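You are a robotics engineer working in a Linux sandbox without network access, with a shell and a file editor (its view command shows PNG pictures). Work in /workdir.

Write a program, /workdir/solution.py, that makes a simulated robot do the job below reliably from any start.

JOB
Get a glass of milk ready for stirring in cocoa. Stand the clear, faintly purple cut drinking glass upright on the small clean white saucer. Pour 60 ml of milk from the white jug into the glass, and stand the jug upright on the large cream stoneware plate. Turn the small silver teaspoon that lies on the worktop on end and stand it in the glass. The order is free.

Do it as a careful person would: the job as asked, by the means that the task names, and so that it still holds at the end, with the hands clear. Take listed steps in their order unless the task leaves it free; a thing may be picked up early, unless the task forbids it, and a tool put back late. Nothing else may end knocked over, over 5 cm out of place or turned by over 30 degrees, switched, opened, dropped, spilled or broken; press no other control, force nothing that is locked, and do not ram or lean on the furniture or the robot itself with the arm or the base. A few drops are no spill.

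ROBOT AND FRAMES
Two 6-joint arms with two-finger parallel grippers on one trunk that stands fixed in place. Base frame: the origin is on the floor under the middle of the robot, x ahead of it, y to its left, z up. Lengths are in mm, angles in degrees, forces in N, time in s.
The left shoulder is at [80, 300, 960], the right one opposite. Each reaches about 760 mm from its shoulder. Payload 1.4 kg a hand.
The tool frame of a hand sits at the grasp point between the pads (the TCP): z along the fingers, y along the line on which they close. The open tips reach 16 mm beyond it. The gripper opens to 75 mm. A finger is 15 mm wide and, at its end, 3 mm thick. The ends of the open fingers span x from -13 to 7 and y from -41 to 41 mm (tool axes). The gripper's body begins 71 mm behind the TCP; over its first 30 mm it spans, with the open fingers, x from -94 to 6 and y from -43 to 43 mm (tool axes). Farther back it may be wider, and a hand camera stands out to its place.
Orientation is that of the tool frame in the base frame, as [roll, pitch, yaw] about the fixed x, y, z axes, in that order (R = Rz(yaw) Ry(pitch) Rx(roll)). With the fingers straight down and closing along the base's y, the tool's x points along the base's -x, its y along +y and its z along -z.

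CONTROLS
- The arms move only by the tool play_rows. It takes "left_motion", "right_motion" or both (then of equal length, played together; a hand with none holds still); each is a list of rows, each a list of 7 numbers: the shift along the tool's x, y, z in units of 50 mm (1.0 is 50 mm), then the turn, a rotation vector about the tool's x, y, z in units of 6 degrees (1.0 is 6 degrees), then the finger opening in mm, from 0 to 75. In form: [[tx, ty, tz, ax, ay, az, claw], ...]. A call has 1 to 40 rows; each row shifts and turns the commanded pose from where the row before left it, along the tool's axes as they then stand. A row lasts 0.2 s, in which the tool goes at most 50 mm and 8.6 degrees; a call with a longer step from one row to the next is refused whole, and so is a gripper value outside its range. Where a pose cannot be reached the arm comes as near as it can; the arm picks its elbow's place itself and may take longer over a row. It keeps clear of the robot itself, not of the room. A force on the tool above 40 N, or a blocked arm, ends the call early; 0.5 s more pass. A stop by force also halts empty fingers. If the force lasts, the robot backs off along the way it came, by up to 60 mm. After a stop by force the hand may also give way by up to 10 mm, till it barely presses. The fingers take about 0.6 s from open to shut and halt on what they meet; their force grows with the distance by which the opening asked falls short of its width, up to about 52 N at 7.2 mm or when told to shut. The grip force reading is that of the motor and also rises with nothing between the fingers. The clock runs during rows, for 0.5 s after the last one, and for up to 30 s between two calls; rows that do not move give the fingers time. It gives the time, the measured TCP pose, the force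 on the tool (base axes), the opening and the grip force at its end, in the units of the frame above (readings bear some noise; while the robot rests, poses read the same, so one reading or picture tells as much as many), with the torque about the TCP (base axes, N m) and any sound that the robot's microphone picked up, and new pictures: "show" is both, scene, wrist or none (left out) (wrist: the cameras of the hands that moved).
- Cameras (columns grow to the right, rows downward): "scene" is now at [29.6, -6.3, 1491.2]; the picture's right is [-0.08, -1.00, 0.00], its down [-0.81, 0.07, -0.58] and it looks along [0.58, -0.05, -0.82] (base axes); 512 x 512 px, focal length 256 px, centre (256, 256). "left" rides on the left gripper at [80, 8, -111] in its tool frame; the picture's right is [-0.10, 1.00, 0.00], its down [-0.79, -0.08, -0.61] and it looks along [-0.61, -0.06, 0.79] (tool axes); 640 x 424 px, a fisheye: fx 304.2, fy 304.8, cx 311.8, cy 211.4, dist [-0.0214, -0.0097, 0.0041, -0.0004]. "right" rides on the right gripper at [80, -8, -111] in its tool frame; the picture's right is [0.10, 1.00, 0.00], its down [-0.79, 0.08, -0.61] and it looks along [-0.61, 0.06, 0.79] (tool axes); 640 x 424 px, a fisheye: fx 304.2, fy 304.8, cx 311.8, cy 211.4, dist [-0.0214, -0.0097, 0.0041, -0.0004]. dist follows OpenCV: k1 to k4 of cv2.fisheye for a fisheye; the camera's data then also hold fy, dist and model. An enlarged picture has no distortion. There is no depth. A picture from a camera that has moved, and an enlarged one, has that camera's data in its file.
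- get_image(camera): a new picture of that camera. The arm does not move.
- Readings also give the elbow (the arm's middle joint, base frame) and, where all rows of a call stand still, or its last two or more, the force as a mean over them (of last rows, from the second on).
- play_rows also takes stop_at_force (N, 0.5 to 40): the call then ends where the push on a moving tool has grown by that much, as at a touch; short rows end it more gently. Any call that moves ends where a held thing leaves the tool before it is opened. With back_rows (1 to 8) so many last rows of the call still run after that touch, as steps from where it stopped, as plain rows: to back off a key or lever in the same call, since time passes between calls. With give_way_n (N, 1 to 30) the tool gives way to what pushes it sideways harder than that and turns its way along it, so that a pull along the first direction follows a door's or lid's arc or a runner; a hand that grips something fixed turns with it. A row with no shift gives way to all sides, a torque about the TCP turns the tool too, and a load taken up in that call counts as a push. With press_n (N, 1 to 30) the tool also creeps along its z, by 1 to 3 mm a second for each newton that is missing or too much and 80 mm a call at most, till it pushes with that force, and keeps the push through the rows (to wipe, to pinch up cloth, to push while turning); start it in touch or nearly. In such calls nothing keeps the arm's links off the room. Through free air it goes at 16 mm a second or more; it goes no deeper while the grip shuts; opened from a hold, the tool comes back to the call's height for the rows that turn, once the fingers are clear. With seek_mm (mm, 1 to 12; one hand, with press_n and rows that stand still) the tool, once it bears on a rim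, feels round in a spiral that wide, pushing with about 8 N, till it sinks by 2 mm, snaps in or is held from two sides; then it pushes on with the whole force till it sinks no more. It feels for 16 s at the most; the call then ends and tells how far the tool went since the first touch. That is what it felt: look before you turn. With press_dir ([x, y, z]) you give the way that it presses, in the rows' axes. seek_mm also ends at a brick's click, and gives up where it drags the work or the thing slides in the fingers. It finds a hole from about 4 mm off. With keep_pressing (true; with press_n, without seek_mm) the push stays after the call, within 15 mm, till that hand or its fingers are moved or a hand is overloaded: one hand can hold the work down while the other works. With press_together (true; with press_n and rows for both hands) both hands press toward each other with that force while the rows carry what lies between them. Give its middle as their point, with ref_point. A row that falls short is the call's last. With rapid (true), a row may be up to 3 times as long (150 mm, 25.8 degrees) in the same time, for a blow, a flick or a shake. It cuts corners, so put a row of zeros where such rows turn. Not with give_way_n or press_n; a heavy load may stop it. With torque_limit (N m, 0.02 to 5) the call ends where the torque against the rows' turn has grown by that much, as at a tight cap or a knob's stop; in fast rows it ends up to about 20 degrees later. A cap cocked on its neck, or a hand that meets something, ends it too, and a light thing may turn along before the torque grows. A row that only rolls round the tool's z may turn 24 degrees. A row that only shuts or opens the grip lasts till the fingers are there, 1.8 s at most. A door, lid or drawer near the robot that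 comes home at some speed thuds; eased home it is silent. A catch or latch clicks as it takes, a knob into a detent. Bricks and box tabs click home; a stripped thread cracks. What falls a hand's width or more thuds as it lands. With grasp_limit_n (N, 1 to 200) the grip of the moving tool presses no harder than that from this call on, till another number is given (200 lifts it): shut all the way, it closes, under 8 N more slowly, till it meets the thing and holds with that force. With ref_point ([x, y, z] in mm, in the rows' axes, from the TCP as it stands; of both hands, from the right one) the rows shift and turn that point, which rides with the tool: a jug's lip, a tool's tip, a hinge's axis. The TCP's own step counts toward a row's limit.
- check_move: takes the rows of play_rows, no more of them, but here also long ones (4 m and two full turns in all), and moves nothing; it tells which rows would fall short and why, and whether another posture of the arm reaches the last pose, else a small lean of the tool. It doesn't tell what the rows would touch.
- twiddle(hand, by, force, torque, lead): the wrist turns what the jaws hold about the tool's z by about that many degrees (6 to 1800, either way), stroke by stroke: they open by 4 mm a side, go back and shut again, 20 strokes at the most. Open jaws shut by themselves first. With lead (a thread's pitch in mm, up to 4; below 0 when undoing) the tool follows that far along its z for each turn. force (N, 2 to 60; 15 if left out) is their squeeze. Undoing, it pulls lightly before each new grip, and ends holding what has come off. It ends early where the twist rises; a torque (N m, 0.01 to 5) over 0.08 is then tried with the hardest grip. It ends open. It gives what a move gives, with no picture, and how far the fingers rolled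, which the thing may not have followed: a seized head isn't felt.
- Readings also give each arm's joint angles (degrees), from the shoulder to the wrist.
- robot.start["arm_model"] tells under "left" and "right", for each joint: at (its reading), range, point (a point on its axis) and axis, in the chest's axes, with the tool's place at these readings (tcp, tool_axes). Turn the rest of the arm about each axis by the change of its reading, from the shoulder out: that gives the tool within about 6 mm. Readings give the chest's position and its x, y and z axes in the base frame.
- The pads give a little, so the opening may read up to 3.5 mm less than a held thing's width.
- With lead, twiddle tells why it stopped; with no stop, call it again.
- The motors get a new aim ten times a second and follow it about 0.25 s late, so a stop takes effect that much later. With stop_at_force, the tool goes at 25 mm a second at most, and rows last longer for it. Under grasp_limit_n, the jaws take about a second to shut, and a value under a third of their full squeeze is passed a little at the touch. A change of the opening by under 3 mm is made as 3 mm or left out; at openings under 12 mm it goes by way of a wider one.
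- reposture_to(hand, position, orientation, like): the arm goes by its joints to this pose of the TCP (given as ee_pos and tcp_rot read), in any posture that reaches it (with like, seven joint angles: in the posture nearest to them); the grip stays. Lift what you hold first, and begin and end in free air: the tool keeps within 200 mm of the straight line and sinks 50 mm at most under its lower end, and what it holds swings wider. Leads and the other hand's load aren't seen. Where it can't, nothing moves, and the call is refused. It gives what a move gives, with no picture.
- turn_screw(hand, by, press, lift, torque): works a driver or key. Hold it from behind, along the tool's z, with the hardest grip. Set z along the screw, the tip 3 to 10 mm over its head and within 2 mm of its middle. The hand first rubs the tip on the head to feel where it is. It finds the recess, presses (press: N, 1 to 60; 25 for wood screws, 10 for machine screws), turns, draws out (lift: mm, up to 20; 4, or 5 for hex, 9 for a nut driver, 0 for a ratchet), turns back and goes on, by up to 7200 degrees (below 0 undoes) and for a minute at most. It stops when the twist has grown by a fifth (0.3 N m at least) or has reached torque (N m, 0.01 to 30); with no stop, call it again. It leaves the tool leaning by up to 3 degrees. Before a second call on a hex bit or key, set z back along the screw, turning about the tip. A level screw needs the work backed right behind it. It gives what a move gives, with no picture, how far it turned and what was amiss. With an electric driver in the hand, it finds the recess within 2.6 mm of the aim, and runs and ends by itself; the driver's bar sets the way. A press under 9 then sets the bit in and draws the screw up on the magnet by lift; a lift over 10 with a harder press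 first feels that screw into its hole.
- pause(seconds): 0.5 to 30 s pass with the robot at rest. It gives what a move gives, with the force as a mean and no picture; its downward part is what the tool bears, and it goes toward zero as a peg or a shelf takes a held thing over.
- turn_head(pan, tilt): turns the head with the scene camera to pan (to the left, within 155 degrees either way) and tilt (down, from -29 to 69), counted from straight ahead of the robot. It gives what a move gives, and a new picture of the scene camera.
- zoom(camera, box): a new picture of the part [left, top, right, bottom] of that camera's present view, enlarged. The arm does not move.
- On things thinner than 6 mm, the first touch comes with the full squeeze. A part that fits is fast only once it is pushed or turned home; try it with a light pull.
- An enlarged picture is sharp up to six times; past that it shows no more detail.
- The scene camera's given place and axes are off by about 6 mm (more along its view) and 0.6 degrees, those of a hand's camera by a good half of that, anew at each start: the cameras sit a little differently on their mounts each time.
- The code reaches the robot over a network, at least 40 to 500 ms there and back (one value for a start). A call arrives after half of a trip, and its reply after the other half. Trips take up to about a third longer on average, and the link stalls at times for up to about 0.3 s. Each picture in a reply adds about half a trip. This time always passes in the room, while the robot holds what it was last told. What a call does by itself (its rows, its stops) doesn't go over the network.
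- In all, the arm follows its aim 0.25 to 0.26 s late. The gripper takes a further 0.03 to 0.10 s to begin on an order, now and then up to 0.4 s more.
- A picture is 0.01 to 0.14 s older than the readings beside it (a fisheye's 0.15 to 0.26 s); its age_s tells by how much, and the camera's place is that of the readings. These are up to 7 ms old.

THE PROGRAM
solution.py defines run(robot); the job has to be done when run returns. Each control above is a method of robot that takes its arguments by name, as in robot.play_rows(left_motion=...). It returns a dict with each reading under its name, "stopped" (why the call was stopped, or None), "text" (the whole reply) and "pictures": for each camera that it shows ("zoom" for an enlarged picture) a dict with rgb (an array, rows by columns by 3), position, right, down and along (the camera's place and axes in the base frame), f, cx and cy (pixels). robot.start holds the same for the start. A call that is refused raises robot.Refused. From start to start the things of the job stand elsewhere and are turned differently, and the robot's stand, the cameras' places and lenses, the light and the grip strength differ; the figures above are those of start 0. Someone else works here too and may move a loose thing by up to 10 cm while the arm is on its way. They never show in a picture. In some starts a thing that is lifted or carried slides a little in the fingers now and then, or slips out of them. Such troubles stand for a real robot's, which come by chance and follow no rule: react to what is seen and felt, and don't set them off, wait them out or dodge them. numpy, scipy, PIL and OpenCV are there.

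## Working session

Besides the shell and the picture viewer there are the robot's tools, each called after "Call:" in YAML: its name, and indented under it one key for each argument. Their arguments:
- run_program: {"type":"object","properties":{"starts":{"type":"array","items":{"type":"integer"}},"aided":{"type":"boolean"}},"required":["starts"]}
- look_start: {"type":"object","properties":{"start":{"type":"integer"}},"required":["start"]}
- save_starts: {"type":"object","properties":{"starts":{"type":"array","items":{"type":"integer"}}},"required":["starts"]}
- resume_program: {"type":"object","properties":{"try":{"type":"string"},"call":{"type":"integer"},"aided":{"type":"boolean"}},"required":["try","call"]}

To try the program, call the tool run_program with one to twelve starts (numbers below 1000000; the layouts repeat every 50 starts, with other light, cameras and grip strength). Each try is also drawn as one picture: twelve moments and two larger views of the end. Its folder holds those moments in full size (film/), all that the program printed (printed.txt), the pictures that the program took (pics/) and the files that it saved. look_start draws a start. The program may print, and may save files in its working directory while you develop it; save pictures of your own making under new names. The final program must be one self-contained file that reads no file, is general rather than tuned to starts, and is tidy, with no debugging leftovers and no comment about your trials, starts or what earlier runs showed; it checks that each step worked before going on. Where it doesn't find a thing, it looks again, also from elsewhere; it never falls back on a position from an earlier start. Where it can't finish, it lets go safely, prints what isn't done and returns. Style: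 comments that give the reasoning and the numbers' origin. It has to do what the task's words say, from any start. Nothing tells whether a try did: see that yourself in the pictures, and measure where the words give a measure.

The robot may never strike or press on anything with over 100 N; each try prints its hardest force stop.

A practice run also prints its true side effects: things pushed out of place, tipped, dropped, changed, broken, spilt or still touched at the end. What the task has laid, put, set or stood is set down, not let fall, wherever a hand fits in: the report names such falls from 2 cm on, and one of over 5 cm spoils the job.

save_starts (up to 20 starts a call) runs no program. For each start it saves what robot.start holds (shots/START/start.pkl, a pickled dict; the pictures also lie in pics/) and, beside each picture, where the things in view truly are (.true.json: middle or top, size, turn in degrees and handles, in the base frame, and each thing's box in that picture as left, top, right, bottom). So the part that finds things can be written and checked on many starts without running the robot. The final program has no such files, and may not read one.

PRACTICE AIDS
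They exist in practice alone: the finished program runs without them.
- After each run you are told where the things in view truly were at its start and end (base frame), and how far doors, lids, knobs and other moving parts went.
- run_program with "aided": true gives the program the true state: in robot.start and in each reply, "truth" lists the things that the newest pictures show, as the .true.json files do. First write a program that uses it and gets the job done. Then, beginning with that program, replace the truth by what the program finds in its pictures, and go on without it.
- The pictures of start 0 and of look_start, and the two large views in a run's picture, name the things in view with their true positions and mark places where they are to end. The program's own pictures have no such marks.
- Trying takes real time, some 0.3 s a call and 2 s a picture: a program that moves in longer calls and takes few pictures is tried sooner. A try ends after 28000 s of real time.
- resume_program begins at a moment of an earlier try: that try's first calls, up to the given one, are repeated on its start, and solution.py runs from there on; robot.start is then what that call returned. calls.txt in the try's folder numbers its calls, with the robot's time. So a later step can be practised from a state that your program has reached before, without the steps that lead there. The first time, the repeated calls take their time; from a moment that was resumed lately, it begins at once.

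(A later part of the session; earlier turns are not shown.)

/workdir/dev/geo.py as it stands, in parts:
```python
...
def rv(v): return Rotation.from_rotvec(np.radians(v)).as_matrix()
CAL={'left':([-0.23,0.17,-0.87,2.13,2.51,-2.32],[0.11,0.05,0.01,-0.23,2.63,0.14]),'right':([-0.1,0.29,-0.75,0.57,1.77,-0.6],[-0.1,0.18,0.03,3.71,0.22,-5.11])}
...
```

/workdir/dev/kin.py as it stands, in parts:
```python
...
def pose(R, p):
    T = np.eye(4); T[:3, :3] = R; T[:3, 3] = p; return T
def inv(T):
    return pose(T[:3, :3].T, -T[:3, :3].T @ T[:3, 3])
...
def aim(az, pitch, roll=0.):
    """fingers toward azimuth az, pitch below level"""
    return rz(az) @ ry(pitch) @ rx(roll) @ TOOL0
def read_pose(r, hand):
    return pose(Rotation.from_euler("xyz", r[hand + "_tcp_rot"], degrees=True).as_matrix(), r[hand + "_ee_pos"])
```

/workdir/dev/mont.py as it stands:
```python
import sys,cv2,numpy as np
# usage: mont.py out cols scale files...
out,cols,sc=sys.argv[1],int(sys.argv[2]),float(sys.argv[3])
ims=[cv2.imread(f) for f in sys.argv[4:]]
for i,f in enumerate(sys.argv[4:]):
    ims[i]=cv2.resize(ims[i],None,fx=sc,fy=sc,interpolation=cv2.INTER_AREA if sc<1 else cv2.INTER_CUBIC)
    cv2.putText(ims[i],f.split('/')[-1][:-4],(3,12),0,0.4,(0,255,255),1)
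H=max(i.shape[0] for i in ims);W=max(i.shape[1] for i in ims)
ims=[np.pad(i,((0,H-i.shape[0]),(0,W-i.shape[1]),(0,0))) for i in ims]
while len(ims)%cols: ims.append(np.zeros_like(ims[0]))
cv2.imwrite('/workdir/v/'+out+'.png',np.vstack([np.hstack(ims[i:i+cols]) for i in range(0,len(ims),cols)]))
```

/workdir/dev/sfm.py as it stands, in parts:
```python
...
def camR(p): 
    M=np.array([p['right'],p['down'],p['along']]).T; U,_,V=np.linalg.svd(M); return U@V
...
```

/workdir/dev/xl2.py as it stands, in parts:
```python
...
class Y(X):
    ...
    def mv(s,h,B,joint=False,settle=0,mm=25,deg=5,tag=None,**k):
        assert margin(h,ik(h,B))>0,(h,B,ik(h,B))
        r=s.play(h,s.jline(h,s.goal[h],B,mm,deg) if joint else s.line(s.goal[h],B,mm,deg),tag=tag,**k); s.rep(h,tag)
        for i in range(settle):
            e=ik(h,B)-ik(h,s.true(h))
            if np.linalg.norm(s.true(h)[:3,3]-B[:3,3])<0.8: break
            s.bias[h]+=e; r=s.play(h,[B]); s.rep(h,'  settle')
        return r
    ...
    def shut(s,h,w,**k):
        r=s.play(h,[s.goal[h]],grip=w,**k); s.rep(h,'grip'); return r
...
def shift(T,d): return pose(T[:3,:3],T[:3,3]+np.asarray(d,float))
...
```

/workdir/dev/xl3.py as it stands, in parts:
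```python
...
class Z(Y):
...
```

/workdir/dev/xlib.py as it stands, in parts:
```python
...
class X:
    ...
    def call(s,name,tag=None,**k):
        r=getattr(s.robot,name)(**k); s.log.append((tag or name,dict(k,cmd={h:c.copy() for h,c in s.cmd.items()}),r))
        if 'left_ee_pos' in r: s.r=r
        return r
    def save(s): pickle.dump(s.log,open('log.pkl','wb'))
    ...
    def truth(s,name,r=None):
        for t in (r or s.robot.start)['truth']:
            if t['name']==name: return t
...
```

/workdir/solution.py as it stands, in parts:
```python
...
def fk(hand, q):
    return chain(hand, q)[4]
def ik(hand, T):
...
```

```bash
cd /workdir; head -14 runs/012_start23/printed.txt | cut -c1-170; ls runs/012_start23/pics/*.png | xargs -n1 basename | tr '\n' ' '; python dev/mont.py a 3 1 $(ls runs/012_start23/pics/*zoom.png) $(ls runs/012_start23/pics/*left.png | tail -n +3 | head -8)
```

```text
 l t=2 [ 281.8  304.2 1109.9] e [-0.7  0.8  0.6] dq [ 0.3 -0.1 -0.1  0.2 -0.2  0.2] F [-1.6, -1.5, -4.9] w 75.0 0.0
 r t=5 [ 286.8 -295.9 1107.6] e [-0.7 -0.1  1.2] dq [-0.2  0.  -0.4  0.4  0.2 -0. ] F [-2.5, -2.0, -5.1] w 75.0 0.1
 l t=8 [ 409.2  357.3 1018.5] e [-0.1  0.6 -1.5] dq [-0.1  0.1 -0.   0.1  0.4  0.1] F [-0.3, 0.0, 1.5] w 75.0 0.0
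 l t=9 [409.5 358.5 934.3] e [ 0.2  1.8 -0.7] dq [ 0.1  0.3 -0.3  0.4  0.4  0.4] F [-0.1, 0.8, 2.4] w 75.0 0.1
 l t=11 [ 408.4  358.1 1033.9] e [-0.9  1.3 -1.1] dq [ 0.2  0.2 -0.1  0.4  0.1  0.4] F [0.2, -1.7, -3.4] w 75.0 0.1
 l t=16 [439.  331.3 987.7] e [-1.   0.3  1.7] dq [ 0.1 -0.2 -0.1  0.3 -0.1  0.1] F [1.4, 0.6, 1.2] w 35.0 0.0
 l t=18 [441.3 330.5 927.1] e [ 1.3 -0.5 -0.9] dq [-0.1  0.5 -0.5  0.2 -0.1 -0. ] F [6.9, 1.0, 1.9] w 35.0 0.0
  settle l t=19 [439.2 330.4 925.6] e [-0.8 -0.6 -2.4] dq [-0.1  0.4 -0.   0.2 -0.  -0. ] F [4.9, 1.3, 0.8] w 35.0 0.1
  settle l t=20 [439.7 331.4 926.7] e [-0.3  0.4 -1.3] dq [ 0.1 -0.1  0.4 -0.3 -0.1 -0. ] F [-1.1, -0.5, -1.3] w 35.0 0.1
 l t=21 [440.2 330.8 919.1] e [ 0.2 -0.2  5.1] dq [-0.1 -0.8 -0.1  0.2  0.1 -0.1] F [5.3, 0.9, 4.9] w 35.0 0.1
grip l t=22 [438.  332.8 919.2] e [-2.   1.8  5.2] dq [ 0.1 -0.8  0.   0.5  0.5  0.1] F [1.2, 1.4, 2.9] w 4.8 59.8
 l t=24 [439.6 332.9 939.3] e [-0.4  1.9  3.3] dq [ 0.1 -0.5 -0.1  0.2  0.5  0. ] F [-1.2, -0.7, -1.9] w 4.8 59.8
   spoon {'centre': [444.0, 330.0, 927.0], 'yaw': 51.0, 'tilt': 10, 'foot_top_z': [917.0, 937.0]}
 l t=29 [420.3 333.  936. ] e [ 0.3  2.  -0. ] dq [ 0.2 -0.4  0.6 -0.7  0.2  0.2] F [5.6, -0.8, 0.2] w 4.8 60.3
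000_left.png 000_right.png 000_scene.png 005_left.png 006_zoom.png 008_left.png 013_left.png 014_left.png 016_left.png 017_scene.png 024_scene.png 025_left.png 030_left.png 031_left.png 033_left.png 034_scene.png 
```

View /workdir/v/a.png

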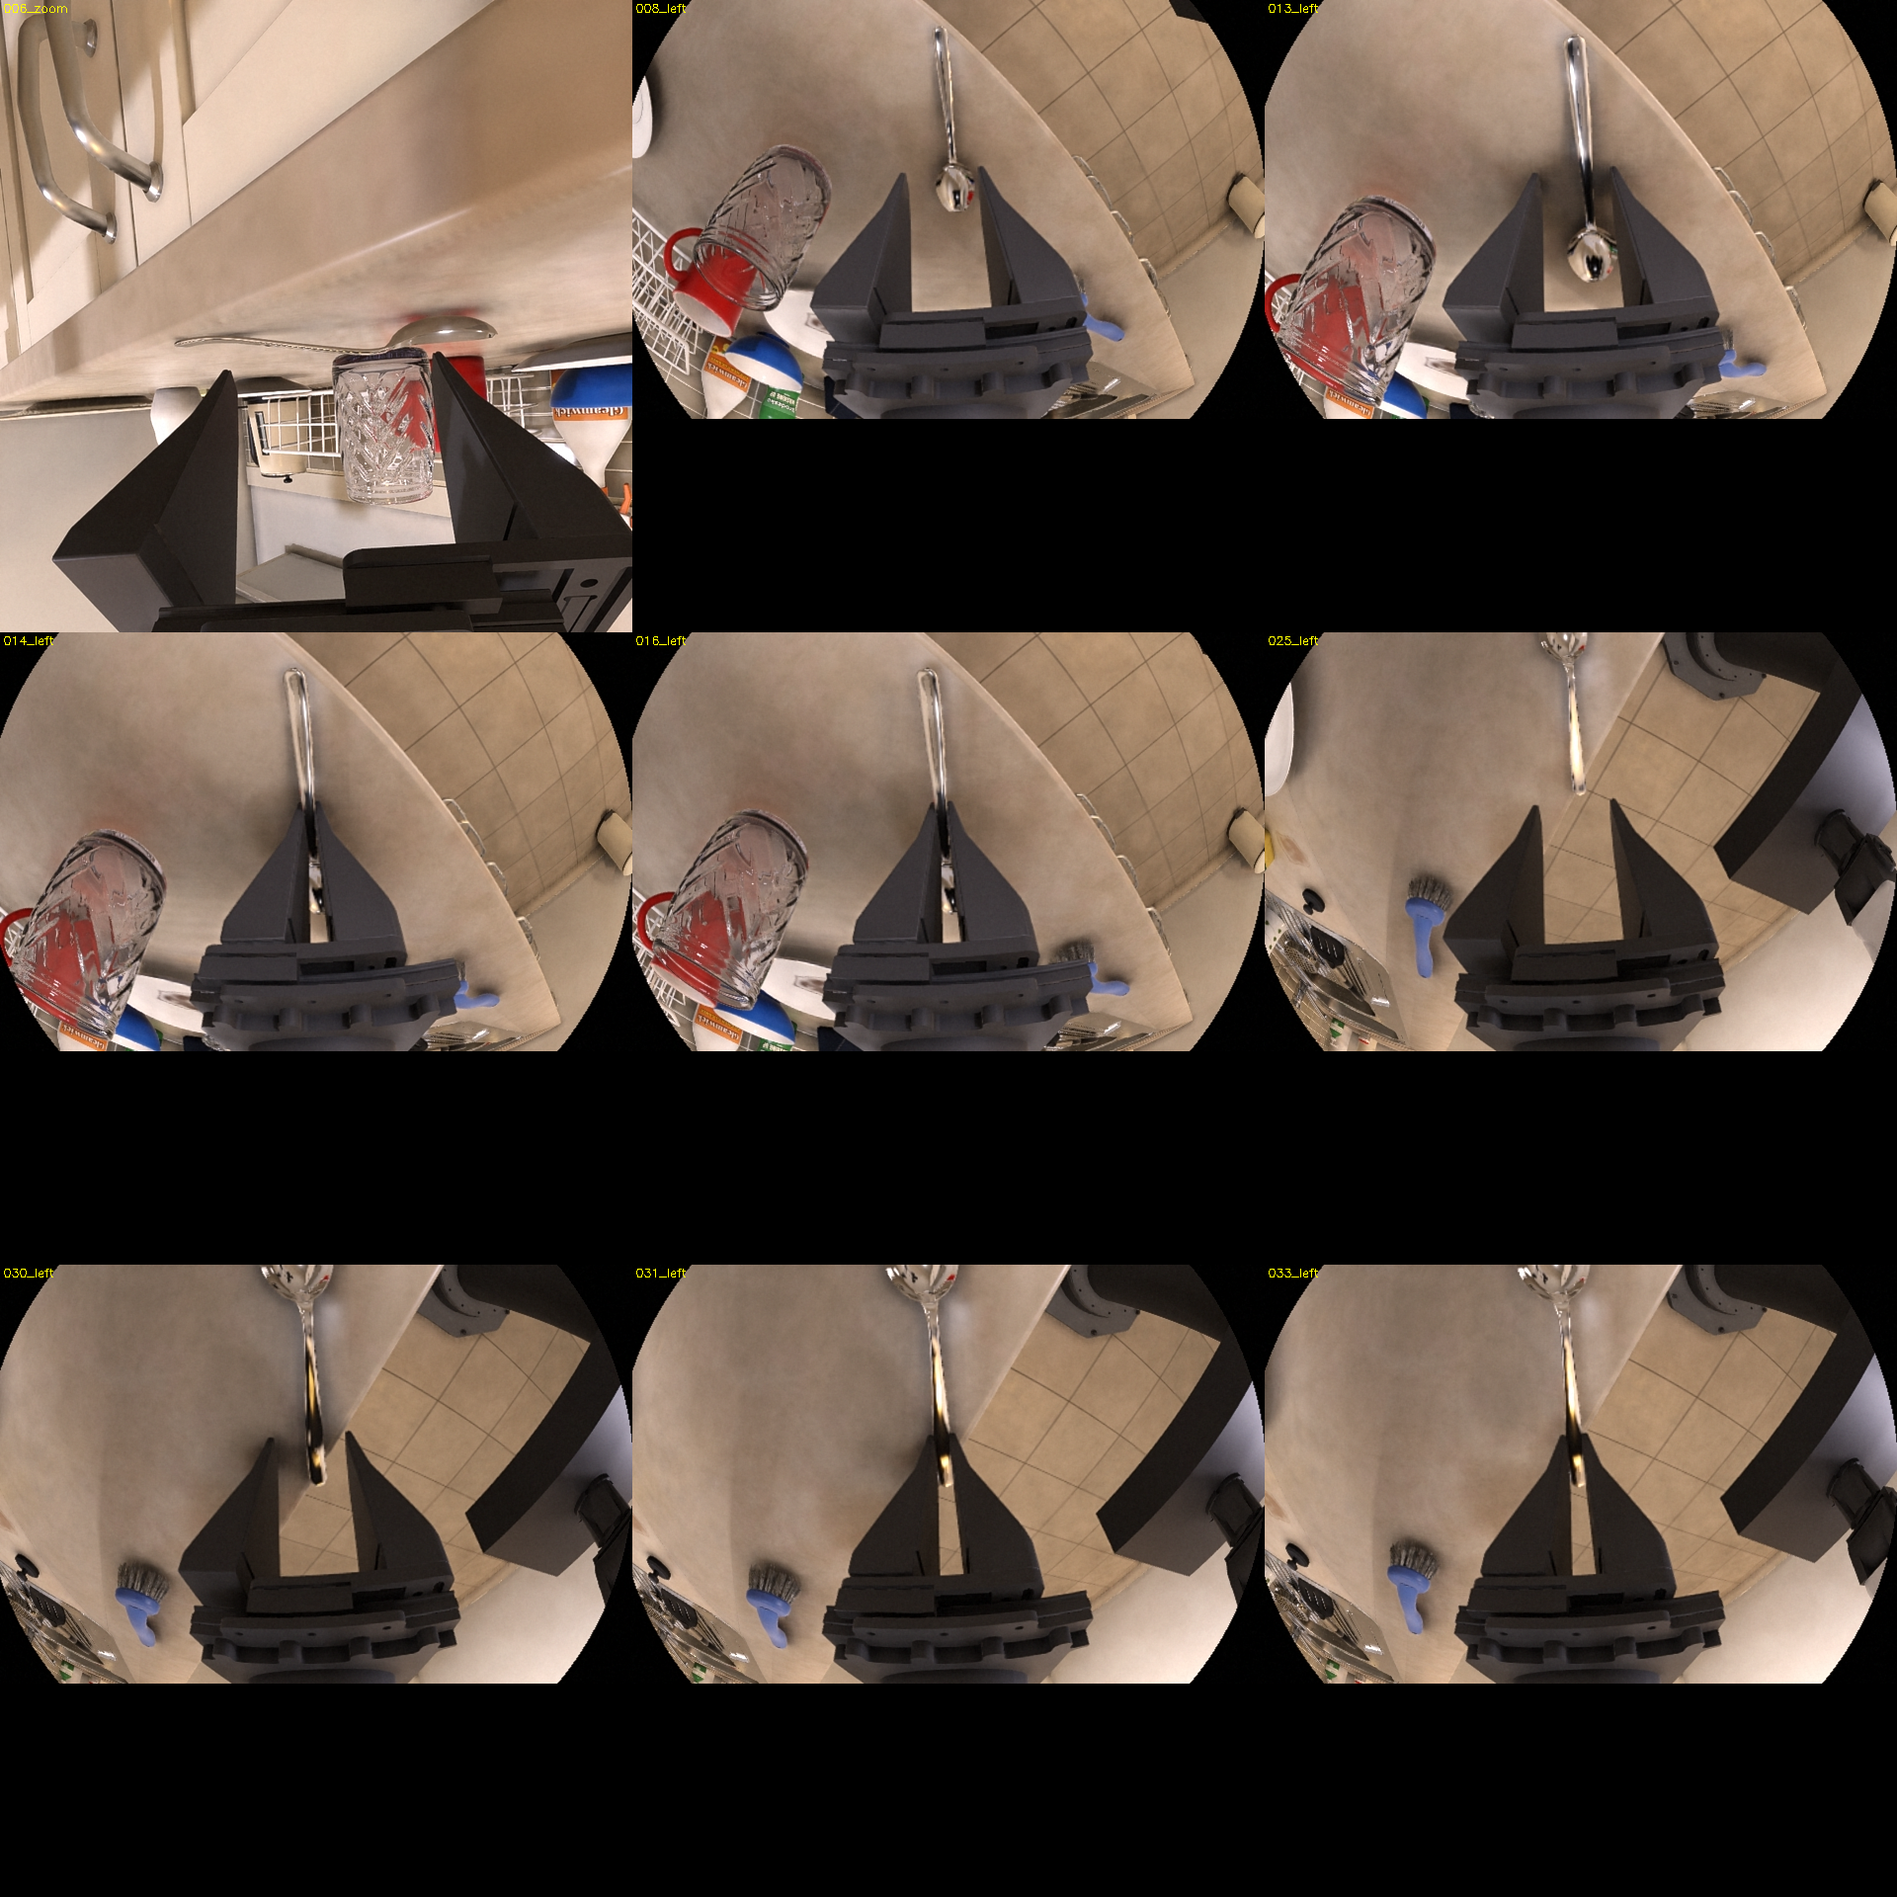

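```bash
cd /workdir/dev; tail -3 ../runs/012_start23/calls.txt | cut -c1-150; cat > e8.py <<'EOF'
def run(robot):
    x=Z(robot,'012_start23',33); h='left'
    def sp():
        x.call('get_image',camera='scene'); t=x.truth('teaspoon',x.log[-1][2]); print('   spoon',t and {k:t[k] for k in('centre','yaw','tilt','foot_top_z')}); return t
    try:
        g=np.array([562,268,900.])
        x.mv(h,shift(x.goal[h],[-30,0,60]))
        x.mv(h,pose(aim(0,45),[380,330,1080]),joint=True)
        G=pose(aim(-4,0),g+[-13,0,130])
        x.mv(h,shift(G,[-60,0,130]),joint=True); x.mv(h,shift(G,[0,0,125]),settle=2,show='wrist'); sp()
        x.mv(h,G,mm=12,settle=1,show='both'); sp()
        x.shut(h,30,show='wrist'); x.mv(h,shift(G,[-70,0,20]),show='both'); sp()
    finally: x.save()
EOF
cat kin.py xlib.py xl2.py xl3.py e8.py > ../solution.py
```

```text
26 47.4 s play_rows
27 48.9 s play_rows
28 49.1 s get_image
```

Call:
resume_program:
  try: "012_start23"
  call: 33
  aided: true

```text
refused: call: 1 to 28 in that try
```

```bash
cd /workdir/dev; sed -i "s/'012_start23',33/'012_start23',27/" e8.py; cat kin.py xlib.py xl2.py xl3.py e8.py > ../solution.py
```

```text
(no output)
```

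Call:
resume_program:
  try: "012_start23"
  call: 27
  aided: true

```text
start 23: the program ran to its end; ended at 69 s after 13 calls; force stops 0; side effects: none; picture: runs/013_start23/film.png
truly, at the start (base frame, mm): drinking glass middle [562.0, 268.0, 955.0], turned 18.0 degrees; saucer middle [615.0, 44.0, 910.0], turned -73.0 degrees; milk jug middle [570.0, -108.0, 950.0], turned -90.0 degrees; large stoneware plate middle [530.0, -330.0, 912.0], turned -90.0 degrees; teaspoon middle [440.0, 331.0, 907.0], turned 50.0 degrees; purple glass top [562.0, 268.0, 908.0], turned 18.0 degrees; dish brush middle [480.0, 650.0, 920.0], turned -90.0 degrees; notepad middle [697.0, -220.0, 904.0], turned -90.0 degrees; left crockery cupboard door middle [427.0, 393.0, 506.0], turned to 0.0 degrees (shut 0.0, open 108.0); mug middle [705.0, 232.0, 947.0], turned -115.0 degrees; mug middle [725.0, -390.0, 947.0], turned -120.0 degrees; side plate middle [742.0, 410.0, 910.0], turned -90.0 degrees
truly, at the end (base frame, mm): drinking glass middle [562.0, 268.0, 955.0], turned 18.0 degrees; saucer middle [615.0, 44.0, 910.0], turned -73.0 degrees; milk jug middle [570.0, -108.0, 950.0], turned -90.0 degrees; large stoneware plate middle [530.0, -330.0, 912.0], turned -90.0 degrees; teaspoon middle [577.0, 262.0, 975.0], turned -174.0 degrees; purple glass top [562.0, 268.0, 908.0], turned 18.0 degrees; mug middle [705.0, 232.0, 947.0], turned -115.0 degrees; side plate middle [742.0, 410.0, 910.0], turned -90.0 degrees; dish brush middle [480.0, 650.0, 920.0], turned -90.0 degrees
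truly, parts that move: left crockery cupboard door turns from 0 (shut) to 108 (open) degrees: 0 at the start, 0 to 0 on the way, 0 at the end
 l t=50 [ 365.3  370.  1003.7] e [-1.7 -1.1 -3.1] dq [-0.1 -0.4  1.2 -0.7  0.1 -0.2] F [-1.3, -1.2, -4.1] w 7.6 60.2
 l t=56 [ 379.3  329.2 1078.6] e [-0.7 -0.8 -1.4] dq [-0.1 -0.1  0.3 -0.   0.1 -0. ] F [1.0, 0.3, 1.5] w 7.6 59.9
 l t=59 [ 488.4  267.6 1158.2] e [-0.6 -0.4 -1.8] dq [ 0.  -0.  -0.1  0.6 -0.1 -0.1] F [1.7, 1.3, 0.1] w 7.6 60.0
 l t=60 [ 547.9  267.2 1150.9] e [-1.1 -0.8 -4.1] dq [-0.2 -0.1  0.5  0.1  0.2 -0.1] F [-4.7, -0.6, -2.9] w 7.6 59.7
  settle l t=61 [ 550.5  268.4 1155.2] e [1.5 0.4 0.2] dq [ 0.2  0.3 -0.3 -0.  -0.5 -0.1] F [-4.4, -1.0, -2.1] w 7.6 59.7
  settle l t=62 [ 550.3  267.8 1156.1] e [ 1.3 -0.2  1.1] dq [-0.   0.3 -0.3 -0.1  0.1 -0.1] F [0.4, 0.8, 0.2] w 7.6 60.4
   spoon {'centre': [561.0, 263.0, 1108.0], 'yaw': -64.0, 'tilt': 92, 'foot_top_z': [1037.0, 1178.0]}
 l t=65 [ 549.5  269.3 1031.9] e [0.5 1.3 1.9] dq [ 0.2 -0.1 -0.2  0.2 -0.2 -0.1] F [-1.0, -0.6, 3.3] w 7.6 59.7
  settle l t=66 [ 548.3  267.6 1028.5] e [-0.7 -0.4 -1.5] dq [-0.1  0.1  0.3 -0.4  0.1 -0.1] F [0.5, 0.4, 2.0] w 7.6 60.3
   spoon {'centre': [559.0, 263.0, 981.0], 'yaw': -69.0, 'tilt': 92, 'foot_top_z': [911.0, 1051.0]}
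grip l t=67 [ 548.3  267.8 1028.5] e [-0.7 -0.2 -1.5] dq [-0.   0.1  0.3 -0.4 -0.  -0.1] F [-0.7, -0.6, 0.8] w 29.4 0.1
 l t=68 [ 480.3  266.2 1051.7] e [ 1.3 -1.8  1.7] dq [-0.5  0.4 -0.1 -0.8  0.6 -0.1] F [5.0, -0.2, -0.6] w 29.4 0.0
   spoon {'centre': [577.0, 262.0, 975.0], 'yaw': -174.0, 'tilt': 77, 'foot_top_z': [904.0, 1046.0]}
```

```bash
cd /workdir; python dev/mont.py a 2 0.8 $(ls runs/013_start23/pics/*left.png | tail -4)
```

```text
(no output)
```

View /workdir/v/a.png

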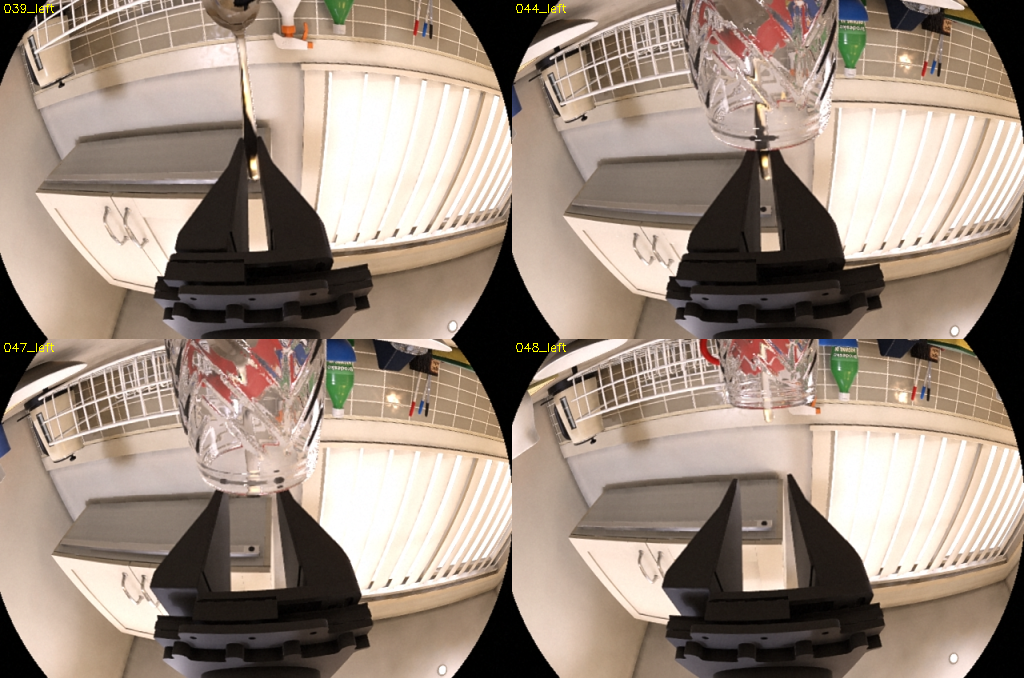

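```bash
cd /workdir/dev; cat > t5.py <<'EOF'
from geo import *
L=pickle.load(open('../runs/012_start23/log.pkl','rb'))
for t,k,r in L[5:9]:
    if 'left' in r.get('pictures',{}): p=r['pictures']['left'];rr=r
M=inv(read_pose(rr,'left'))@pose(camR(p),p['position']);print(M[:3,3],rr['left_grip_width'],{k:v for k,v in p.items() if k!='rgb'})
c=CAL['left'][1];M=M@pose(rv(c[:3]),c[3:])
def ray(u,v):
    x=np.array([(u-p['cx'])/p['f'],(v-p['cy'])/p['fy']]);td=np.linalg.norm(x);th=td
    for i in range(8): k=p['dist'];th=td/(1+k[0]*th**2+k[1]*th**4+k[2]*th**6+k[3]*th**8)
    return M[:3,:3]@np.r_[x/td*np.sin(th),np.cos(th)]
for u,v in [(273,175),(353,168),(205,260),(181,310),(435,250),(460,290),(283,317),(364,310),(190,365),(466,345),(225,420),(440,420)]:
    d=ray(u,v);print(u,v,[ (M[:3,3]+d*(x-M[0,3])/d[0]).round(0) for x in (0,6)])
print(rr.keys()); print(rr['text'][:600])
EOF
python t5.py
```

```text
[  80.65    7.7  -111.03] 35.0 {'position': array([ 381.2,  277.6, 1096.9]), 'right': array([-0.67,  0.74, -0.05]), 'down': array([0.57, 0.56, 0.61]), 'along': array([ 0.48,  0.38, -0.79]), 'f': 304.2, 'cx': 311.8, 'cy': 211.4, 'fy': 304.8, 'dist': array([-0.02, -0.01,  0.  , -0.  ]), 'model': 'fisheye', 'age_s': 0.216}
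273 175 [array([  0., -21.,  24.]), array([  6., -18.,  13.])]
353 168 [array([ 0., 21., 24.]), array([ 6., 20., 14.])]
205 260 [array([  0., -42., -36.]), array([  6., -38., -42.])]
181 310 [array([  0., -45., -59.]), array([  6., -41., -64.])]
435 250 [array([  0.,  45., -39.]), array([  6.,  42., -44.])]
460 290 [array([  0.,  48., -58.]), array([  6.,  45., -62.])]
283 317 [array([  0.,  -9., -62.]), array([  6.,  -8., -66.])]
364 310 [array([  0.,  16., -61.]), array([  6.,  15., -65.])]
190 365 [array([  0., -37., -80.]), array([  6., -33., -82.])]
466 345 [array([  0.,  44., -78.]), array([  6.,  41., -81.])]
225 420 [array([  0., -23., -96.]), array([  6., -21., -97.])]
440 420 [array([  0.,  32., -99.]), array([   6.,   30., -100.])]
dict_keys(['stopped', 'text', 't', 'left_ee_pos', 'left_tcp_rot', 'left_contact_force', 'left_torque', 'left_grip_width', 'left_gripper_force', 'left_joint angles', 'left_elbow', 'right_ee_pos', 'right_tcp_rot', 'right_contact_force', 'right_torque', 'right_grip_width', 'right_gripper_force', 'right_joint angles', 'right_elbow', "left joints allow a turn about the tool's z of", 'chest position', 'chest axes', 'head pan, tilt', 'truth', 'pictures'])
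t: 16.5
left_ee_pos: [444.5, 327.8, 985.7]
left_tcp_rot: [-177.1, -0.5, -132.1]
left_contact_force: [1.4, 0.6, 1.2]
left_torque: [-0.07, 0.01, -0.01]
left_grip_width: 35.0
left_gripper_force: 0.0
left_joint angles: [-9.4, 33.1, 0.0, 60.6, 84.9, 87.4, 38.6]
left_elbow: [222.1, 326.8, 1180.8]
right_ee_pos: [287.3, -300.2, 1106.4]
right_tcp_rot: [-178.7, 25.2, 179.3]
right_contact_force: [-1.0, -1.4, -2.0]
right_torque: [0.0, -0.07, 0.03]
right_grip_width: 75.0
right_gripper_force: 0.1
right_joint angles: [1.2, -15.9, 0.0, 89.0, 81.7, 92.1, 1.7]
right_elbow: [8.0, -301.0, 1213.9]
left joints allo
```

```bash
mkdir -p /workdir/src; cd /workdir/src; cat > a_head.py <<'EOF'
"""Get a glass of milk ready for stirring in cocoa.

Lengths are in mm, angles in degrees, poses 4 x 4 matrices in the base frame.
"""
import itertools
import math

import cv2
import numpy as np
from scipy.spatial.transform import Rotation

TOP = 900.0                                 # height of the worktop
UP = np.array([0.0, 0.0, 1.0])
SIDE = {"left": 1.0, "right": -1.0}


class Trouble(Exception):
    """A step did not go as planned; the job looks again and starts that step anew."""


# ------------------------------------------------------------------------------------------------
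# Geometry
# ------------------------------------------------------------------------------------------------

def cos_sin(angle):
    return math.cos(math.radians(angle)), math.sin(math.radians(angle))


def rx(angle):
    c, s = cos_sin(angle)
    return np.array([[1, 0, 0], [0, c, -s], [0, s, c]])


def ry(angle):
    c, s = cos_sin(angle)
    return np.array([[c, 0, s], [0, 1, 0], [-s, 0, c]])


def rz(angle):
    c, s = cos_sin(angle)
    return np.array([[c, -s, 0], [s, c, 0], [0, 0, 1]])


def turn(vector):
    return Rotation.from_rotvec(vector, degrees=True).as_matrix()


def turn_vector(rotation):
    return Rotation.from_matrix(rotation).as_rotvec(degrees=True)


def pose(rotation, place):
    matrix = np.eye(4)
    matrix[:3, :3] = rotation
    matrix[:3, 3] = place
    return matrix


def inverse(matrix):
    return pose(matrix[:3, :3].T, -matrix[:3, :3].T @ matrix[:3, 3])


def moved(matrix, shift):
    return pose(matrix[:3, :3], matrix[:3, 3] + shift)


def apply(matrix, points):
    return np.asarray(points, float) @ matrix[:3, :3].T + matrix[:3, 3]


def level(azimuth):
    """The level unit vector at this azimuth."""
    return np.array([*cos_sin(azimuth), 0.0])


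def azimuth_of(vector):
    return math.degrees(math.atan2(vector[1], vector[0]))


def wrap(angle):
    return (angle + 180) % 360 - 180


def unit(vectors):
    return vectors / np.maximum(np.linalg.norm(vectors, axis=-1, keepdims=True), 1e-9)


def apart(a, b):
    """Distance between two places as seen from above."""
    return math.hypot(a[0] - b[0], a[1] - b[1])


def gap(a, b):
    """Shift and turn between two poses."""
    trace = np.sum(a[:3, :3] * b[:3, :3])
    return (np.linalg.norm(a[:3, 3] - b[:3, 3]),
            math.degrees(math.acos(min(1.0, max(-1.0, (trace - 1) / 2)))))


def straight(start, end, mm=20.0, degrees=5.0):
    """Poses on the straight way from start (left out) to end, at most so far apart."""
    shift, angle = gap(start, end)
    count = max(1, math.ceil(max(shift / mm, angle / degrees)))
    vector = turn_vector(start[:3, :3].T @ end[:3, :3])
    return [pose(start[:3, :3] @ turn(vector * s), start[:3, 3] + (end[:3, 3] - start[:3, 3]) * s)
            for s in np.arange(1, count + 1) / count]


# ------------------------------------------------------------------------------------------------
# The arm as a mechanism
# ------------------------------------------------------------------------------------------------
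# Joints: base yaw, shoulder, elbow, wrist pitch, wrist yaw, roll. Lengths and ranges are those of
# robot.start["arm_model"]; the ranges are cut by 2 degrees, the elbow's so that it never folds over.

UPPER_ARM, FOREARM, FOREARM_RISE, WRIST, HAND, HAND_DROP = 264.0, 245.0, 60.0, 74.0, 166.3, 44.0
LOWEST = np.array([-148.0, -88, 14, -88, -88, -118])
HIGHEST = np.array([148.0, 118, 175, 88, 88, 118])
FINGERS_AHEAD = np.array([[0.0, 0, 1], [0, 1, 0], [-1, 0, 0]])     # level, the camera below them
MASSES = np.array([1.2, 1.0, 0.45, 0.4, 0.55])                      # kg, links from the upper arm on


def base_of(hand):
    return np.array([60.0, 300.0 * SIDE[hand], 960.0])


def aim(azimuth, pitch, roll=0.0):
    """Orientation of fingers that point toward azimuth, by pitch below the level."""
    return rz(azimuth) @ ry(pitch) @ rx(roll) @ FINGERS_AHEAD


def chain(hand, q):
    """A point on each joint's axis, these axes, and the tool's pose."""
    yawed = rz(q[0])
    shoulder = base_of(hand) + 20 * yawed[:, 0]
    elbow = shoulder + yawed @ ry(q[1]) @ [0, 0, UPPER_ARM]
    wrist = elbow + yawed @ ry(q[1] + q[2] - 90) @ [FOREARM, 0, FOREARM_RISE]
    pitched = yawed @ ry(q[1] + q[2] + q[3] - 90)
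    palm = wrist + WRIST * pitched[:, 0]
    rolled = pitched @ rz(q[4]) @ rx(q[5])
    return (np.array([base_of(hand), shoulder, elbow, wrist, palm, palm]),
            np.array([UP, yawed[:, 1], yawed[:, 1], yawed[:, 1], pitched[:, 2], rolled[:, 0]]),
            pose(rolled @ FINGERS_AHEAD, palm + rolled @ [HAND, 0, -HAND_DROP]))


def tool_at(hand, q):
    return chain(hand, q)[2]


def joints_for(hand, tool):
    """The joint angles, elbow up, for a tool pose; None beyond the arm's length."""
    palm = tool[:3, 3] - HAND * tool[:3, 2] - HAND_DROP * tool[:3, 0] - base_of(hand)
    yaw = azimuth_of(palm)
    fingers = rz(-yaw) @ tool[:3, 2]
    wrist_yaw = math.degrees(math.asin(max(-1.0, min(1.0, fingers[1]))))
    pitch = math.degrees(math.atan2(-fingers[2], fingers[0]))
    c, s = cos_sin(pitch)
    out, up = math.hypot(palm[0], palm[1]) - 20 - WRIST * c, palm[2] + WRIST * s
    span, lower = math.hypot(out, up), math.hypot(FOREARM, FOREARM_RISE)
    bend = (UPPER_ARM ** 2 + lower ** 2 - span ** 2) / (2 * UPPER_ARM * lower)
    if abs(bend) >= 1:
        return None
    lean = (UPPER_ARM ** 2 + span ** 2 - lower ** 2) / (2 * UPPER_ARM * span)
    shoulder = math.degrees(math.atan2(out, up) - math.acos(lean))
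    elbow = 180 - math.degrees(math.acos(bend) - math.atan2(FOREARM_RISE, FOREARM))
    rolled = (rz(yaw) @ ry(pitch) @ rz(wrist_yaw)).T @ tool[:3, 1]
    return np.array([yaw, shoulder, elbow, wrap(pitch - shoulder - elbow + 90), wrist_yaw,
                     math.degrees(math.atan2(rolled[2], rolled[1]))])


def leeway(hand, tool):
    """Degrees that the tightest joint has left at this tool pose; negative out of reach."""
    q = joints_for(hand, tool)
    return -180.0 if q is None else float(np.minimum(q - LOWEST, HIGHEST - q).min())


def by_joints(hand, start, end, mm=35.0, degrees=7.0):
    """Poses on the way on which all joints turn evenly from start (left out) to end."""
    first, last = joints_for(hand, start), joints_for(hand, end)
    count = 4
    while True:
        way = [tool_at(hand, first + (last - first) * k / count) for k in range(count + 1)]
        excess = (np.max([gap(a, b) for a, b in zip(way, way[1:])], axis=0) / [mm, degrees]).max()
        if excess <= 1:
            return way[1:]
        count = math.ceil(count * excess)


def gravity_torques(hand, q, load_at):
    """Joint torques (N m) from the arm's own weight, and from 1 N at load_at (tool frame)."""
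    points, axes, tool = chain(hand, q)
    middles = np.array([(points[1] + points[2]) / 2, (points[2] + points[3]) / 2, points[4],
                        points[4] + 40 * tool[:3, 2], points[4] + 80 * tool[:3, 2],
                        apply(tool, load_at)])
    levers = (middles[None] - points[:, None]) / 1000
    per_newton = levers[..., 0] * axes[:, None, 1] - levers[..., 1] * axes[:, None, 0]
    borne = np.arange(1, 6)[None] >= np.arange(6)[:, None]
    return (per_newton[:, :5] * borne) @ (9.81 * MASSES), per_newton[:, 5]
EOF
cat > b_robot.py <<'EOF'


# ------------------------------------------------------------------------------------------------
# Cameras
# ------------------------------------------------------------------------------------------------

def camera_pose(picture):
    left, _, right = np.linalg.svd(np.array([picture[k] for k in ("right", "down", "along")]).T)
    return pose(left @ right, picture["position"])


def gripper_hulls(opening):
    """Corners (tool frame) of the gripper's body and fingers, a little oversize."""
    hulls = [np.array(list(itertools.product((-94, 9), (-50, 50), (-58, -108))), float)]
    for side in (1, -1):
        corners = [(x, -2.5, 21) for x in (-8, 7)] + [(x, 6, 21) for x in (-8, 7)]
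        corners += [(x, y, z) for x in (-30, 8) for y, z in ((31, -38), (34, -66), (-12, -66))]
        hulls.append((np.array(corners) + [0, opening / 2, 0]) * [1, side, 1])
    return hulls


class View:
    """A picture, the true pose of its camera, and which of its pixels show the room."""

    def __init__(self, picture, camera):
        self.rgb = picture["rgb"]
        self.camera = camera
        self.eye = camera[:3, 3]
        self.focal = np.array([picture["f"], picture.get("fy", picture["f"])])
        self.centre = np.array([picture["cx"], picture["cy"]]) - 0.5    # pixel middles are whole
        self.fisheye = picture.get("dist") if picture.get("model") == "fisheye" else None
        self.size = np.array(self.rgb.shape[1::-1])
        self.clear = np.ones(self.rgb.shape[:2], np.uint8)
        if self.fisheye is not None:        # the lens's image circle ends 60 degrees off its axis
            rows, columns = np.indices(self.clear.shape)
            self.clear[np.hypot(columns - self.centre[0], rows - self.centre[1]) > self.focal[0]] = 0

    def pixels(self, points):
        """Where points of the room lie in the picture."""
        local = (points - self.eye) @ self.camera[:3, :3]
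        if self.fisheye is None:
            flat = local[..., :2] / np.maximum(local[..., 2:], 1e-3)
        else:
            radius = np.maximum(np.hypot(local[..., 0], local[..., 1]), 1e-9)
            angle = np.minimum(np.arctan2(radius, local[..., 2]), 1.5)
            bent = angle * np.polyval([*self.fisheye[::-1], 1.0], angle * angle)
            flat = local[..., :2] * (bent / radius)[..., None]
        return np.clip(flat * self.focal + self.centre, -9999, 9999)

    def hide(self, points):
        """Leave out what lies behind the convex hull of these points."""
        cv2.fillConvexPoly(self.clear, cv2.convexHull(np.round(self.pixels(points)).astype(np.int32)), 0)


def sample(image, pixels):
    """The image's values between pixels, for any array of pixel places; 0 outside it."""
    flat = pixels.reshape(-1, 2).astype(np.float32)
    padded = np.pad(flat, ((0, -len(flat) % 1024), (0, 0))).reshape(-1, 1024, 2)
    values = cv2.remap(image, padded, None, cv2.INTER_LINEAR)
    return values.reshape(-1, *image.shape[2:])[:len(flat)].reshape(pixels.shape[:-1] + image.shape[2:])


# ------------------------------------------------------------------------------------------------
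# Moving soft arms accurately
# ------------------------------------------------------------------------------------------------
# Measured on these arms: the motors yield by COMPLIANCE, stick within FRICTION of their aim, and the
# links beyond the encoders bend by about BEND. Commands lead the wanted pose by these amounts.

COMPLIANCE = np.degrees(1 / np.array([80.0, 80, 80, 10, 10, 10]))      # degrees per N m
FRICTION = np.array([0.2, 0.45, 0.5, 0.4, 0.35, 0.3])                   # degrees
BEND = np.array([0.0, 0.06, 0.06, 0.6, 0.8, 0.0])                       # degrees per N m
OPEN = 75.0


def read_pose(reply, hand):
    return pose(Rotation.from_euler("xyz", reply[hand + "_tcp_rot"], degrees=True).as_matrix(),
                reply[hand + "_ee_pos"])


class Arm:
    """What is known of one arm. All poses but 'command' are true ones, not the motors' readings."""

    def __init__(self, hand, reply):
        self.hand = hand
        self.offset = np.zeros(6)           # true minus read joint angles, from the calibration
        self.bend = BEND
        self.mount = np.eye(4)              # the hand camera's true pose in its given one
        self.load, self.load_at = 0.0, np.zeros(3)      # N, and where it hangs in the tool frame
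        self.opening = OPEN
        self.restart(reply)

    def restart(self, reply):
        """Take the present pose as the commanded one, as it about is after a stop."""
        self.command = read_pose(reply, self.hand)
        self.goal = self.tool(reply)
        self.trim = np.zeros(6)             # what settling has added to the joints' commands
        self.heading = np.zeros(6)          # the way that each joint last turned, -1 to 1

    def joints(self, reply):
        q = joints_for(self.hand, read_pose(reply, self.hand))
        own, per_newton = gravity_torques(self.hand, q, self.load_at)
        return q + self.offset + self.bend * (own + self.load * per_newton)

    def tool(self, reply):
        return tool_at(self.hand, self.joints(reply))

    def camera(self, reply, picture):
        given = inverse(read_pose(reply, self.hand)) @ camera_pose(picture)
        return self.tool(reply) @ given @ self.mount

    def command_for(self, goal):
        """The pose to command so that the tool goes on from its last goal to this one."""
        q, last = joints_for(self.hand, goal), joints_for(self.hand, self.goal)
        if q is None:
            raise Trouble("a pose is out of reach")
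        self.goal = goal
        self.heading = np.clip(self.heading + (q - last) / 0.3, -1, 1)
        self.trim = self.trim * math.exp(-np.abs(q - last).max() / 25)      # it holds only nearby
        own, per_newton = gravity_torques(self.hand, q, self.load_at)
        read = q - self.offset - self.bend * (own + self.load * per_newton)
        return tool_at(self.hand, read + FRICTION * self.heading + self.trim
                       - COMPLIANCE * self.load * per_newton)

    def rows(self, way):
        """Rows for play_rows that lead the tool through these poses."""
        rows = []
        for goal in way:
            for step in straight(self.command, self.command_for(goal), 48, 8.4):    # a row's limits
                change = inverse(self.command) @ step
                rows.append([*(change[:3, 3] / 50), *(turn_vector(change[:3, :3]) / 6), self.opening])
                self.command = step
        return [[float(value) for value in row] for row in rows]


class Body:
    """The robot: moves in true poses, and pictures with true camera poses."""

    def __init__(self, robot):
        self.robot = robot
        self.reply = robot.start
        self.arms = {hand: Arm(hand, robot.start) for hand in SIDE}
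        self.head_error = np.eye(4)         # the scene camera's true pose in its given one
        self.head_picture = robot.start["pictures"]["scene"]

    def tool(self, hand):
        return self.arms[hand].tool(self.reply)

    def width(self, hand):
        return self.reply[hand + "_grip_width"]

    def play(self, ways, **options):
        """Lead one hand or both through their lists of poses."""
        rows = {hand: self.arms[hand].rows(way) for hand, way in ways.items()}
        length = max(map(len, rows.values()))
        for hand, own in rows.items():
            own += [[0.0] * 6 + [float(self.arms[hand].opening)]] * (length - len(own))
        for first in range(0, length, 40):
            self.reply = self.robot.play_rows(
                **{hand + "_motion": own[first:first + 40] for hand, own in rows.items()}, **options)
            if self.reply["stopped"]:
                for hand in ways:
                    self.arms[hand].restart(self.reply)
                raise Trouble("the move was stopped: " + self.reply["stopped"])

    def settle(self, hand, within=1.2, rounds=3):
        """Take out what friction and load leave between the tool and its goal."""
        arm = self.arms[hand]
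        for _ in range(rounds):
            if gap(self.tool(hand), arm.goal)[0] < within:
                break
            arm.trim = arm.trim + 0.7 * (joints_for(hand, arm.goal) - arm.joints(self.reply))
            self.play({hand: [arm.goal]})

    def resync(self, hand):
        """Rows are relative, so set the commanded pose outright. For a hand in free air."""
        arm = self.arms[hand]
        arm.command = arm.command_for(arm.goal)
        angles = Rotation.from_matrix(arm.command[:3, :3]).as_euler("xyz", degrees=True)
        self.reply = self.robot.reposture_to(
            hand=hand, position=arm.command[:3, 3].tolist(), orientation=angles.tolist(),
            like=list(self.reply[hand + "_joint angles"]))

    def hand_picture(self, hand):
        return self.robot.get_image(camera=hand)["pictures"][hand]

    def hand_view(self, hand, picture=None):
        picture = picture or self.hand_picture(hand)
        view = View(picture, self.arms[hand].camera(self.reply, picture))
        for hull in gripper_hulls(self.width(hand)):
            view.hide(apply(self.tool(hand), hull))
        return view

    def head_view(self, corners, focal):
        """The part of the scene camera's view that holds these points, joined from enlargements."""
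        whole = self.head_picture
        camera = camera_pose(whole) @ self.head_error
        pixels = View(whole, camera).pixels(np.asarray(corners, float))
        side = int(512 * whole["f"] / focal)
        low, high = np.clip(pixels.min(0), 0, 512).astype(int), np.clip(pixels.max(0), 0, 512).astype(int)
        extent = np.maximum(high - low, side)
        low = np.clip((low + high - extent) // 2, 0, 512 - extent)
        scale = 512 / side
        joined = {"f": whole["f"] * scale, "cx": (whole["cx"] - low[0]) * scale,
                  "cy": (whole["cy"] - low[1]) * scale,
                  "rgb": np.zeros((*(extent[::-1] * scale).astype(int), 3), np.uint8)}
        counts = np.ceil((extent - 2) / (side - 2)).astype(int)
        for left, top in itertools.product(*(np.linspace(low[k], low[k] + extent[k] - side, counts[k])
                                             .astype(int).tolist() for k in (0, 1))):
            part = self.robot.zoom(camera="scene", box=[left, top, left + side, top + side])
            part = part["pictures"]["zoom"]
            ratio = joined["f"] / part["f"]
            place = np.array([[ratio, 0, joined["cx"] - 0.5 - ratio * (part["cx"] - 0.5)],
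                              [0, ratio, joined["cy"] - 0.5 - ratio * (part["cy"] - 0.5)]])
            cv2.warpAffine(part["rgb"], place, joined["rgb"].shape[1::-1], joined["rgb"],
                           cv2.INTER_CUBIC, cv2.BORDER_TRANSPARENT)
        return View(joined, camera)
EOF
cat > /workdir/dev/tail.py <<'EOF'


# ---- development only
import pickle as _pickle
np.set_printoptions(precision=1, suppress=True, linewidth=170)
class _Log:
    def __init__(s, robot):
        s._r = robot; s.start = robot.start; s.Refused = robot.Refused; s.log = [('start', {}, robot.start)]
    def __getattr__(s, name):
        def call(**k):
            r = getattr(s._r, name)(**k); s.log.append((name, k, r)); return r
        return call
_run = run
def run(robot):
    global LOG
    LOG = _Log(robot)
    try: _run(LOG)
    finally: _pickle.dump(LOG.log, open('log.pkl', 'wb'))
EOF
cat > /workdir/dev/e9.py <<'EOF'

PARK = {"left": pose(aim(45, 55), [330, 560, 1120]), "right": pose(aim(-30, 55), [330, -470, 1120])}
CAL = [(360,360,1110,-20,50,0),(470,370,1110,-45,45,65),(560,310,1100,5,35,0),(540,190,1105,-35,40,-65),(450,140,1100,-40,45,0),
       (400,150,1100,10,60,0),(400,220,1100,15,55,75),(380,280,1100,-25,58,-75),(470,260,1080,-5,62,0),(480,300,1130,15,35,-40)]
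def run(robot):
    b = Body(robot)
    b.play({h: straight(a.goal, pose(aim(0, 65), a.goal[:3, 3] * [1, 1, 0] + [-20, 0, 1105]), 30) for h, a in b.arms.items()})
    for h, a in b.arms.items():
        print(h, 'before', b.tool(h)[:3, 3] - a.goal[:3, 3], b.reply['t']); b.resync(h); print('after', b.tool(h)[:3, 3] - a.goal[:3, 3], b.reply['t'], b.reply['stopped'])
    b.play({h: by_joints(h, a.goal, PARK[h]) for h, a in b.arms.items()})
    b.head_picture = robot.turn_head(pan=0, tilt=48)['pictures']['scene']
    v = b.head_view([(x, y, z) for x, z in ((290, 900), (1000, 1120)) for y in (-600, 560)], 720)
    print(v.rgb.shape); _pickle.dump(v.__dict__, open('scene.pkl', 'wb')); cv2.imwrite('scene.png', v.rgb[..., ::-1])
    for x, y, z, az, p, r in CAL:
        b.play({h: by_joints(h, a.goal, pose(aim(az * SIDE[h], p, r * SIDE[h]), [x, y * SIDE[h], z])) + [pose(aim(az * SIDE[h], p, r * SIDE[h]), [x, y * SIDE[h], z])] * 3 for h, a in b.arms.items()}, show='wrist')
        print([b.tool(h)[:3, 3] - a.goal[:3, 3] for h, a in b.arms.items()])
EOF
cat a_head.py b_robot.py ../dev/e9.py ../dev/tail.py > ../solution.py; cd ..; python - <<'EOF'
import sys; sys.path.insert(0,'dev')
import solution as S, kin, numpy as np
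rng=np.random.default_rng(0)
for i in range(200):
    q=rng.uniform([-60,0,30,-60,-60,-100],[60,80,120,60,60,100])
    assert np.allclose(S.tool_at('left',q),kin.fk('left',q)); 
    q2=S.joints_for('left',S.tool_at('left',q)); q3=kin.ik('left',kin.fk('left',q)); assert np.allclose(q2,q3),(q2,q3)
for x,y,z,az,p,r in S.CAL: T=S.pose(S.aim(az,p,r),[x,y,z]); print(S.joints_for('left',T),S.leeway('left',T),S.gravity_torques('left',S.joints_for('left',T),np.zeros(3)))
EOF
```

```text
[ 20.2  -9.1  87.7  68.8 -24.5  32.9] 19.241563161677703 (array([ 0. ,  3.9,  5.1,  0.8,  0.2, -0. ]), array([0. , 0.3, 0.3, 0.1, 0. , 0. ]))
[ 20.6   9.7  73.4  74.4 -40.1 122.3] -4.300273913854923 (array([0. , 6.3, 5. , 0.6, 0.4, 0. ]), array([ 0. ,  0.4,  0.3,  0.1,  0.1, -0. ]))
[ 0.  13.9 76.7 34.6  4.1 -2.8] 53.43883010080012 (array([ 0. ,  7.8,  5.9,  1.3, -0. ,  0. ]), array([ 0. ,  0.5,  0.4,  0.2, -0. ,  0. ]))
[ -1.6  21.   66.2  48.  -25.  -42. ] 39.98544477872463 (array([ 0. ,  8.4,  5.6,  1.1,  0.2, -0. ]), array([0. , 0.5, 0.4, 0.1, 0.1, 0. ]))
[-17.9   6.7  78.3  52.1 -15.4  16. ] 35.88633454510628 (array([0. , 6.4, 5.5, 1.1, 0.1, 0. ]), array([0. , 0.4, 0.4, 0.1, 0. , 0. ]))
[-28.1  13.3  62.9  79.3  18.  -34.2] 8.693143520870478 (array([ 0. ,  6.6,  4.8,  0.7, -0.2, -0. ]), array([ 0. ,  0.4,  0.3,  0.1, -0. ,  0. ]))
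[-28.1   2.7  81.3  68.9  23.1  37.5] 19.138246810556808 (array([ 0. ,  5.5,  5.1,  0.7, -0.2, -0. ]), array([ 0. ,  0.3,  0.3,  0.1, -0.1, -0. ]))
[ 11.   -3.8  86.7  70.2 -18.1 -43.4] 17.766243171978317 (array([0. , 4.6, 5.1, 0.7, 0.2, 0. ]), array([0. , 0.3, 0.3, 0.1, 0.1, 0. ]))
[-5.6 19.5 59.9 72.6  0.3 -0.6] 15.411511853007681 (array([ 0. ,  7.6,  5. ,  0.8, -0. , -0. ]), array([ 0. ,  0.4,  0.3,  0.1, -0. , -0. ]))
[ -0.6  -4.7  91.5  39.2  12.7 -49.1] 48.83817047440533 (array([ 0. ,  5.2,  5.8,  1.3, -0.1, -0. ]), array([ 0. ,  0.4,  0.4,  0.2, -0. ,  0. ]))
```

```bash
cd /workdir/src; sed -i 's/(470,370,1110,-45,45,65)/(470,370,1110,-50,45,20)/' ../dev/e9.py; cat a_head.py b_robot.py ../dev/e9.py ../dev/tail.py > ../solution.py
```

```text
(no output)
```

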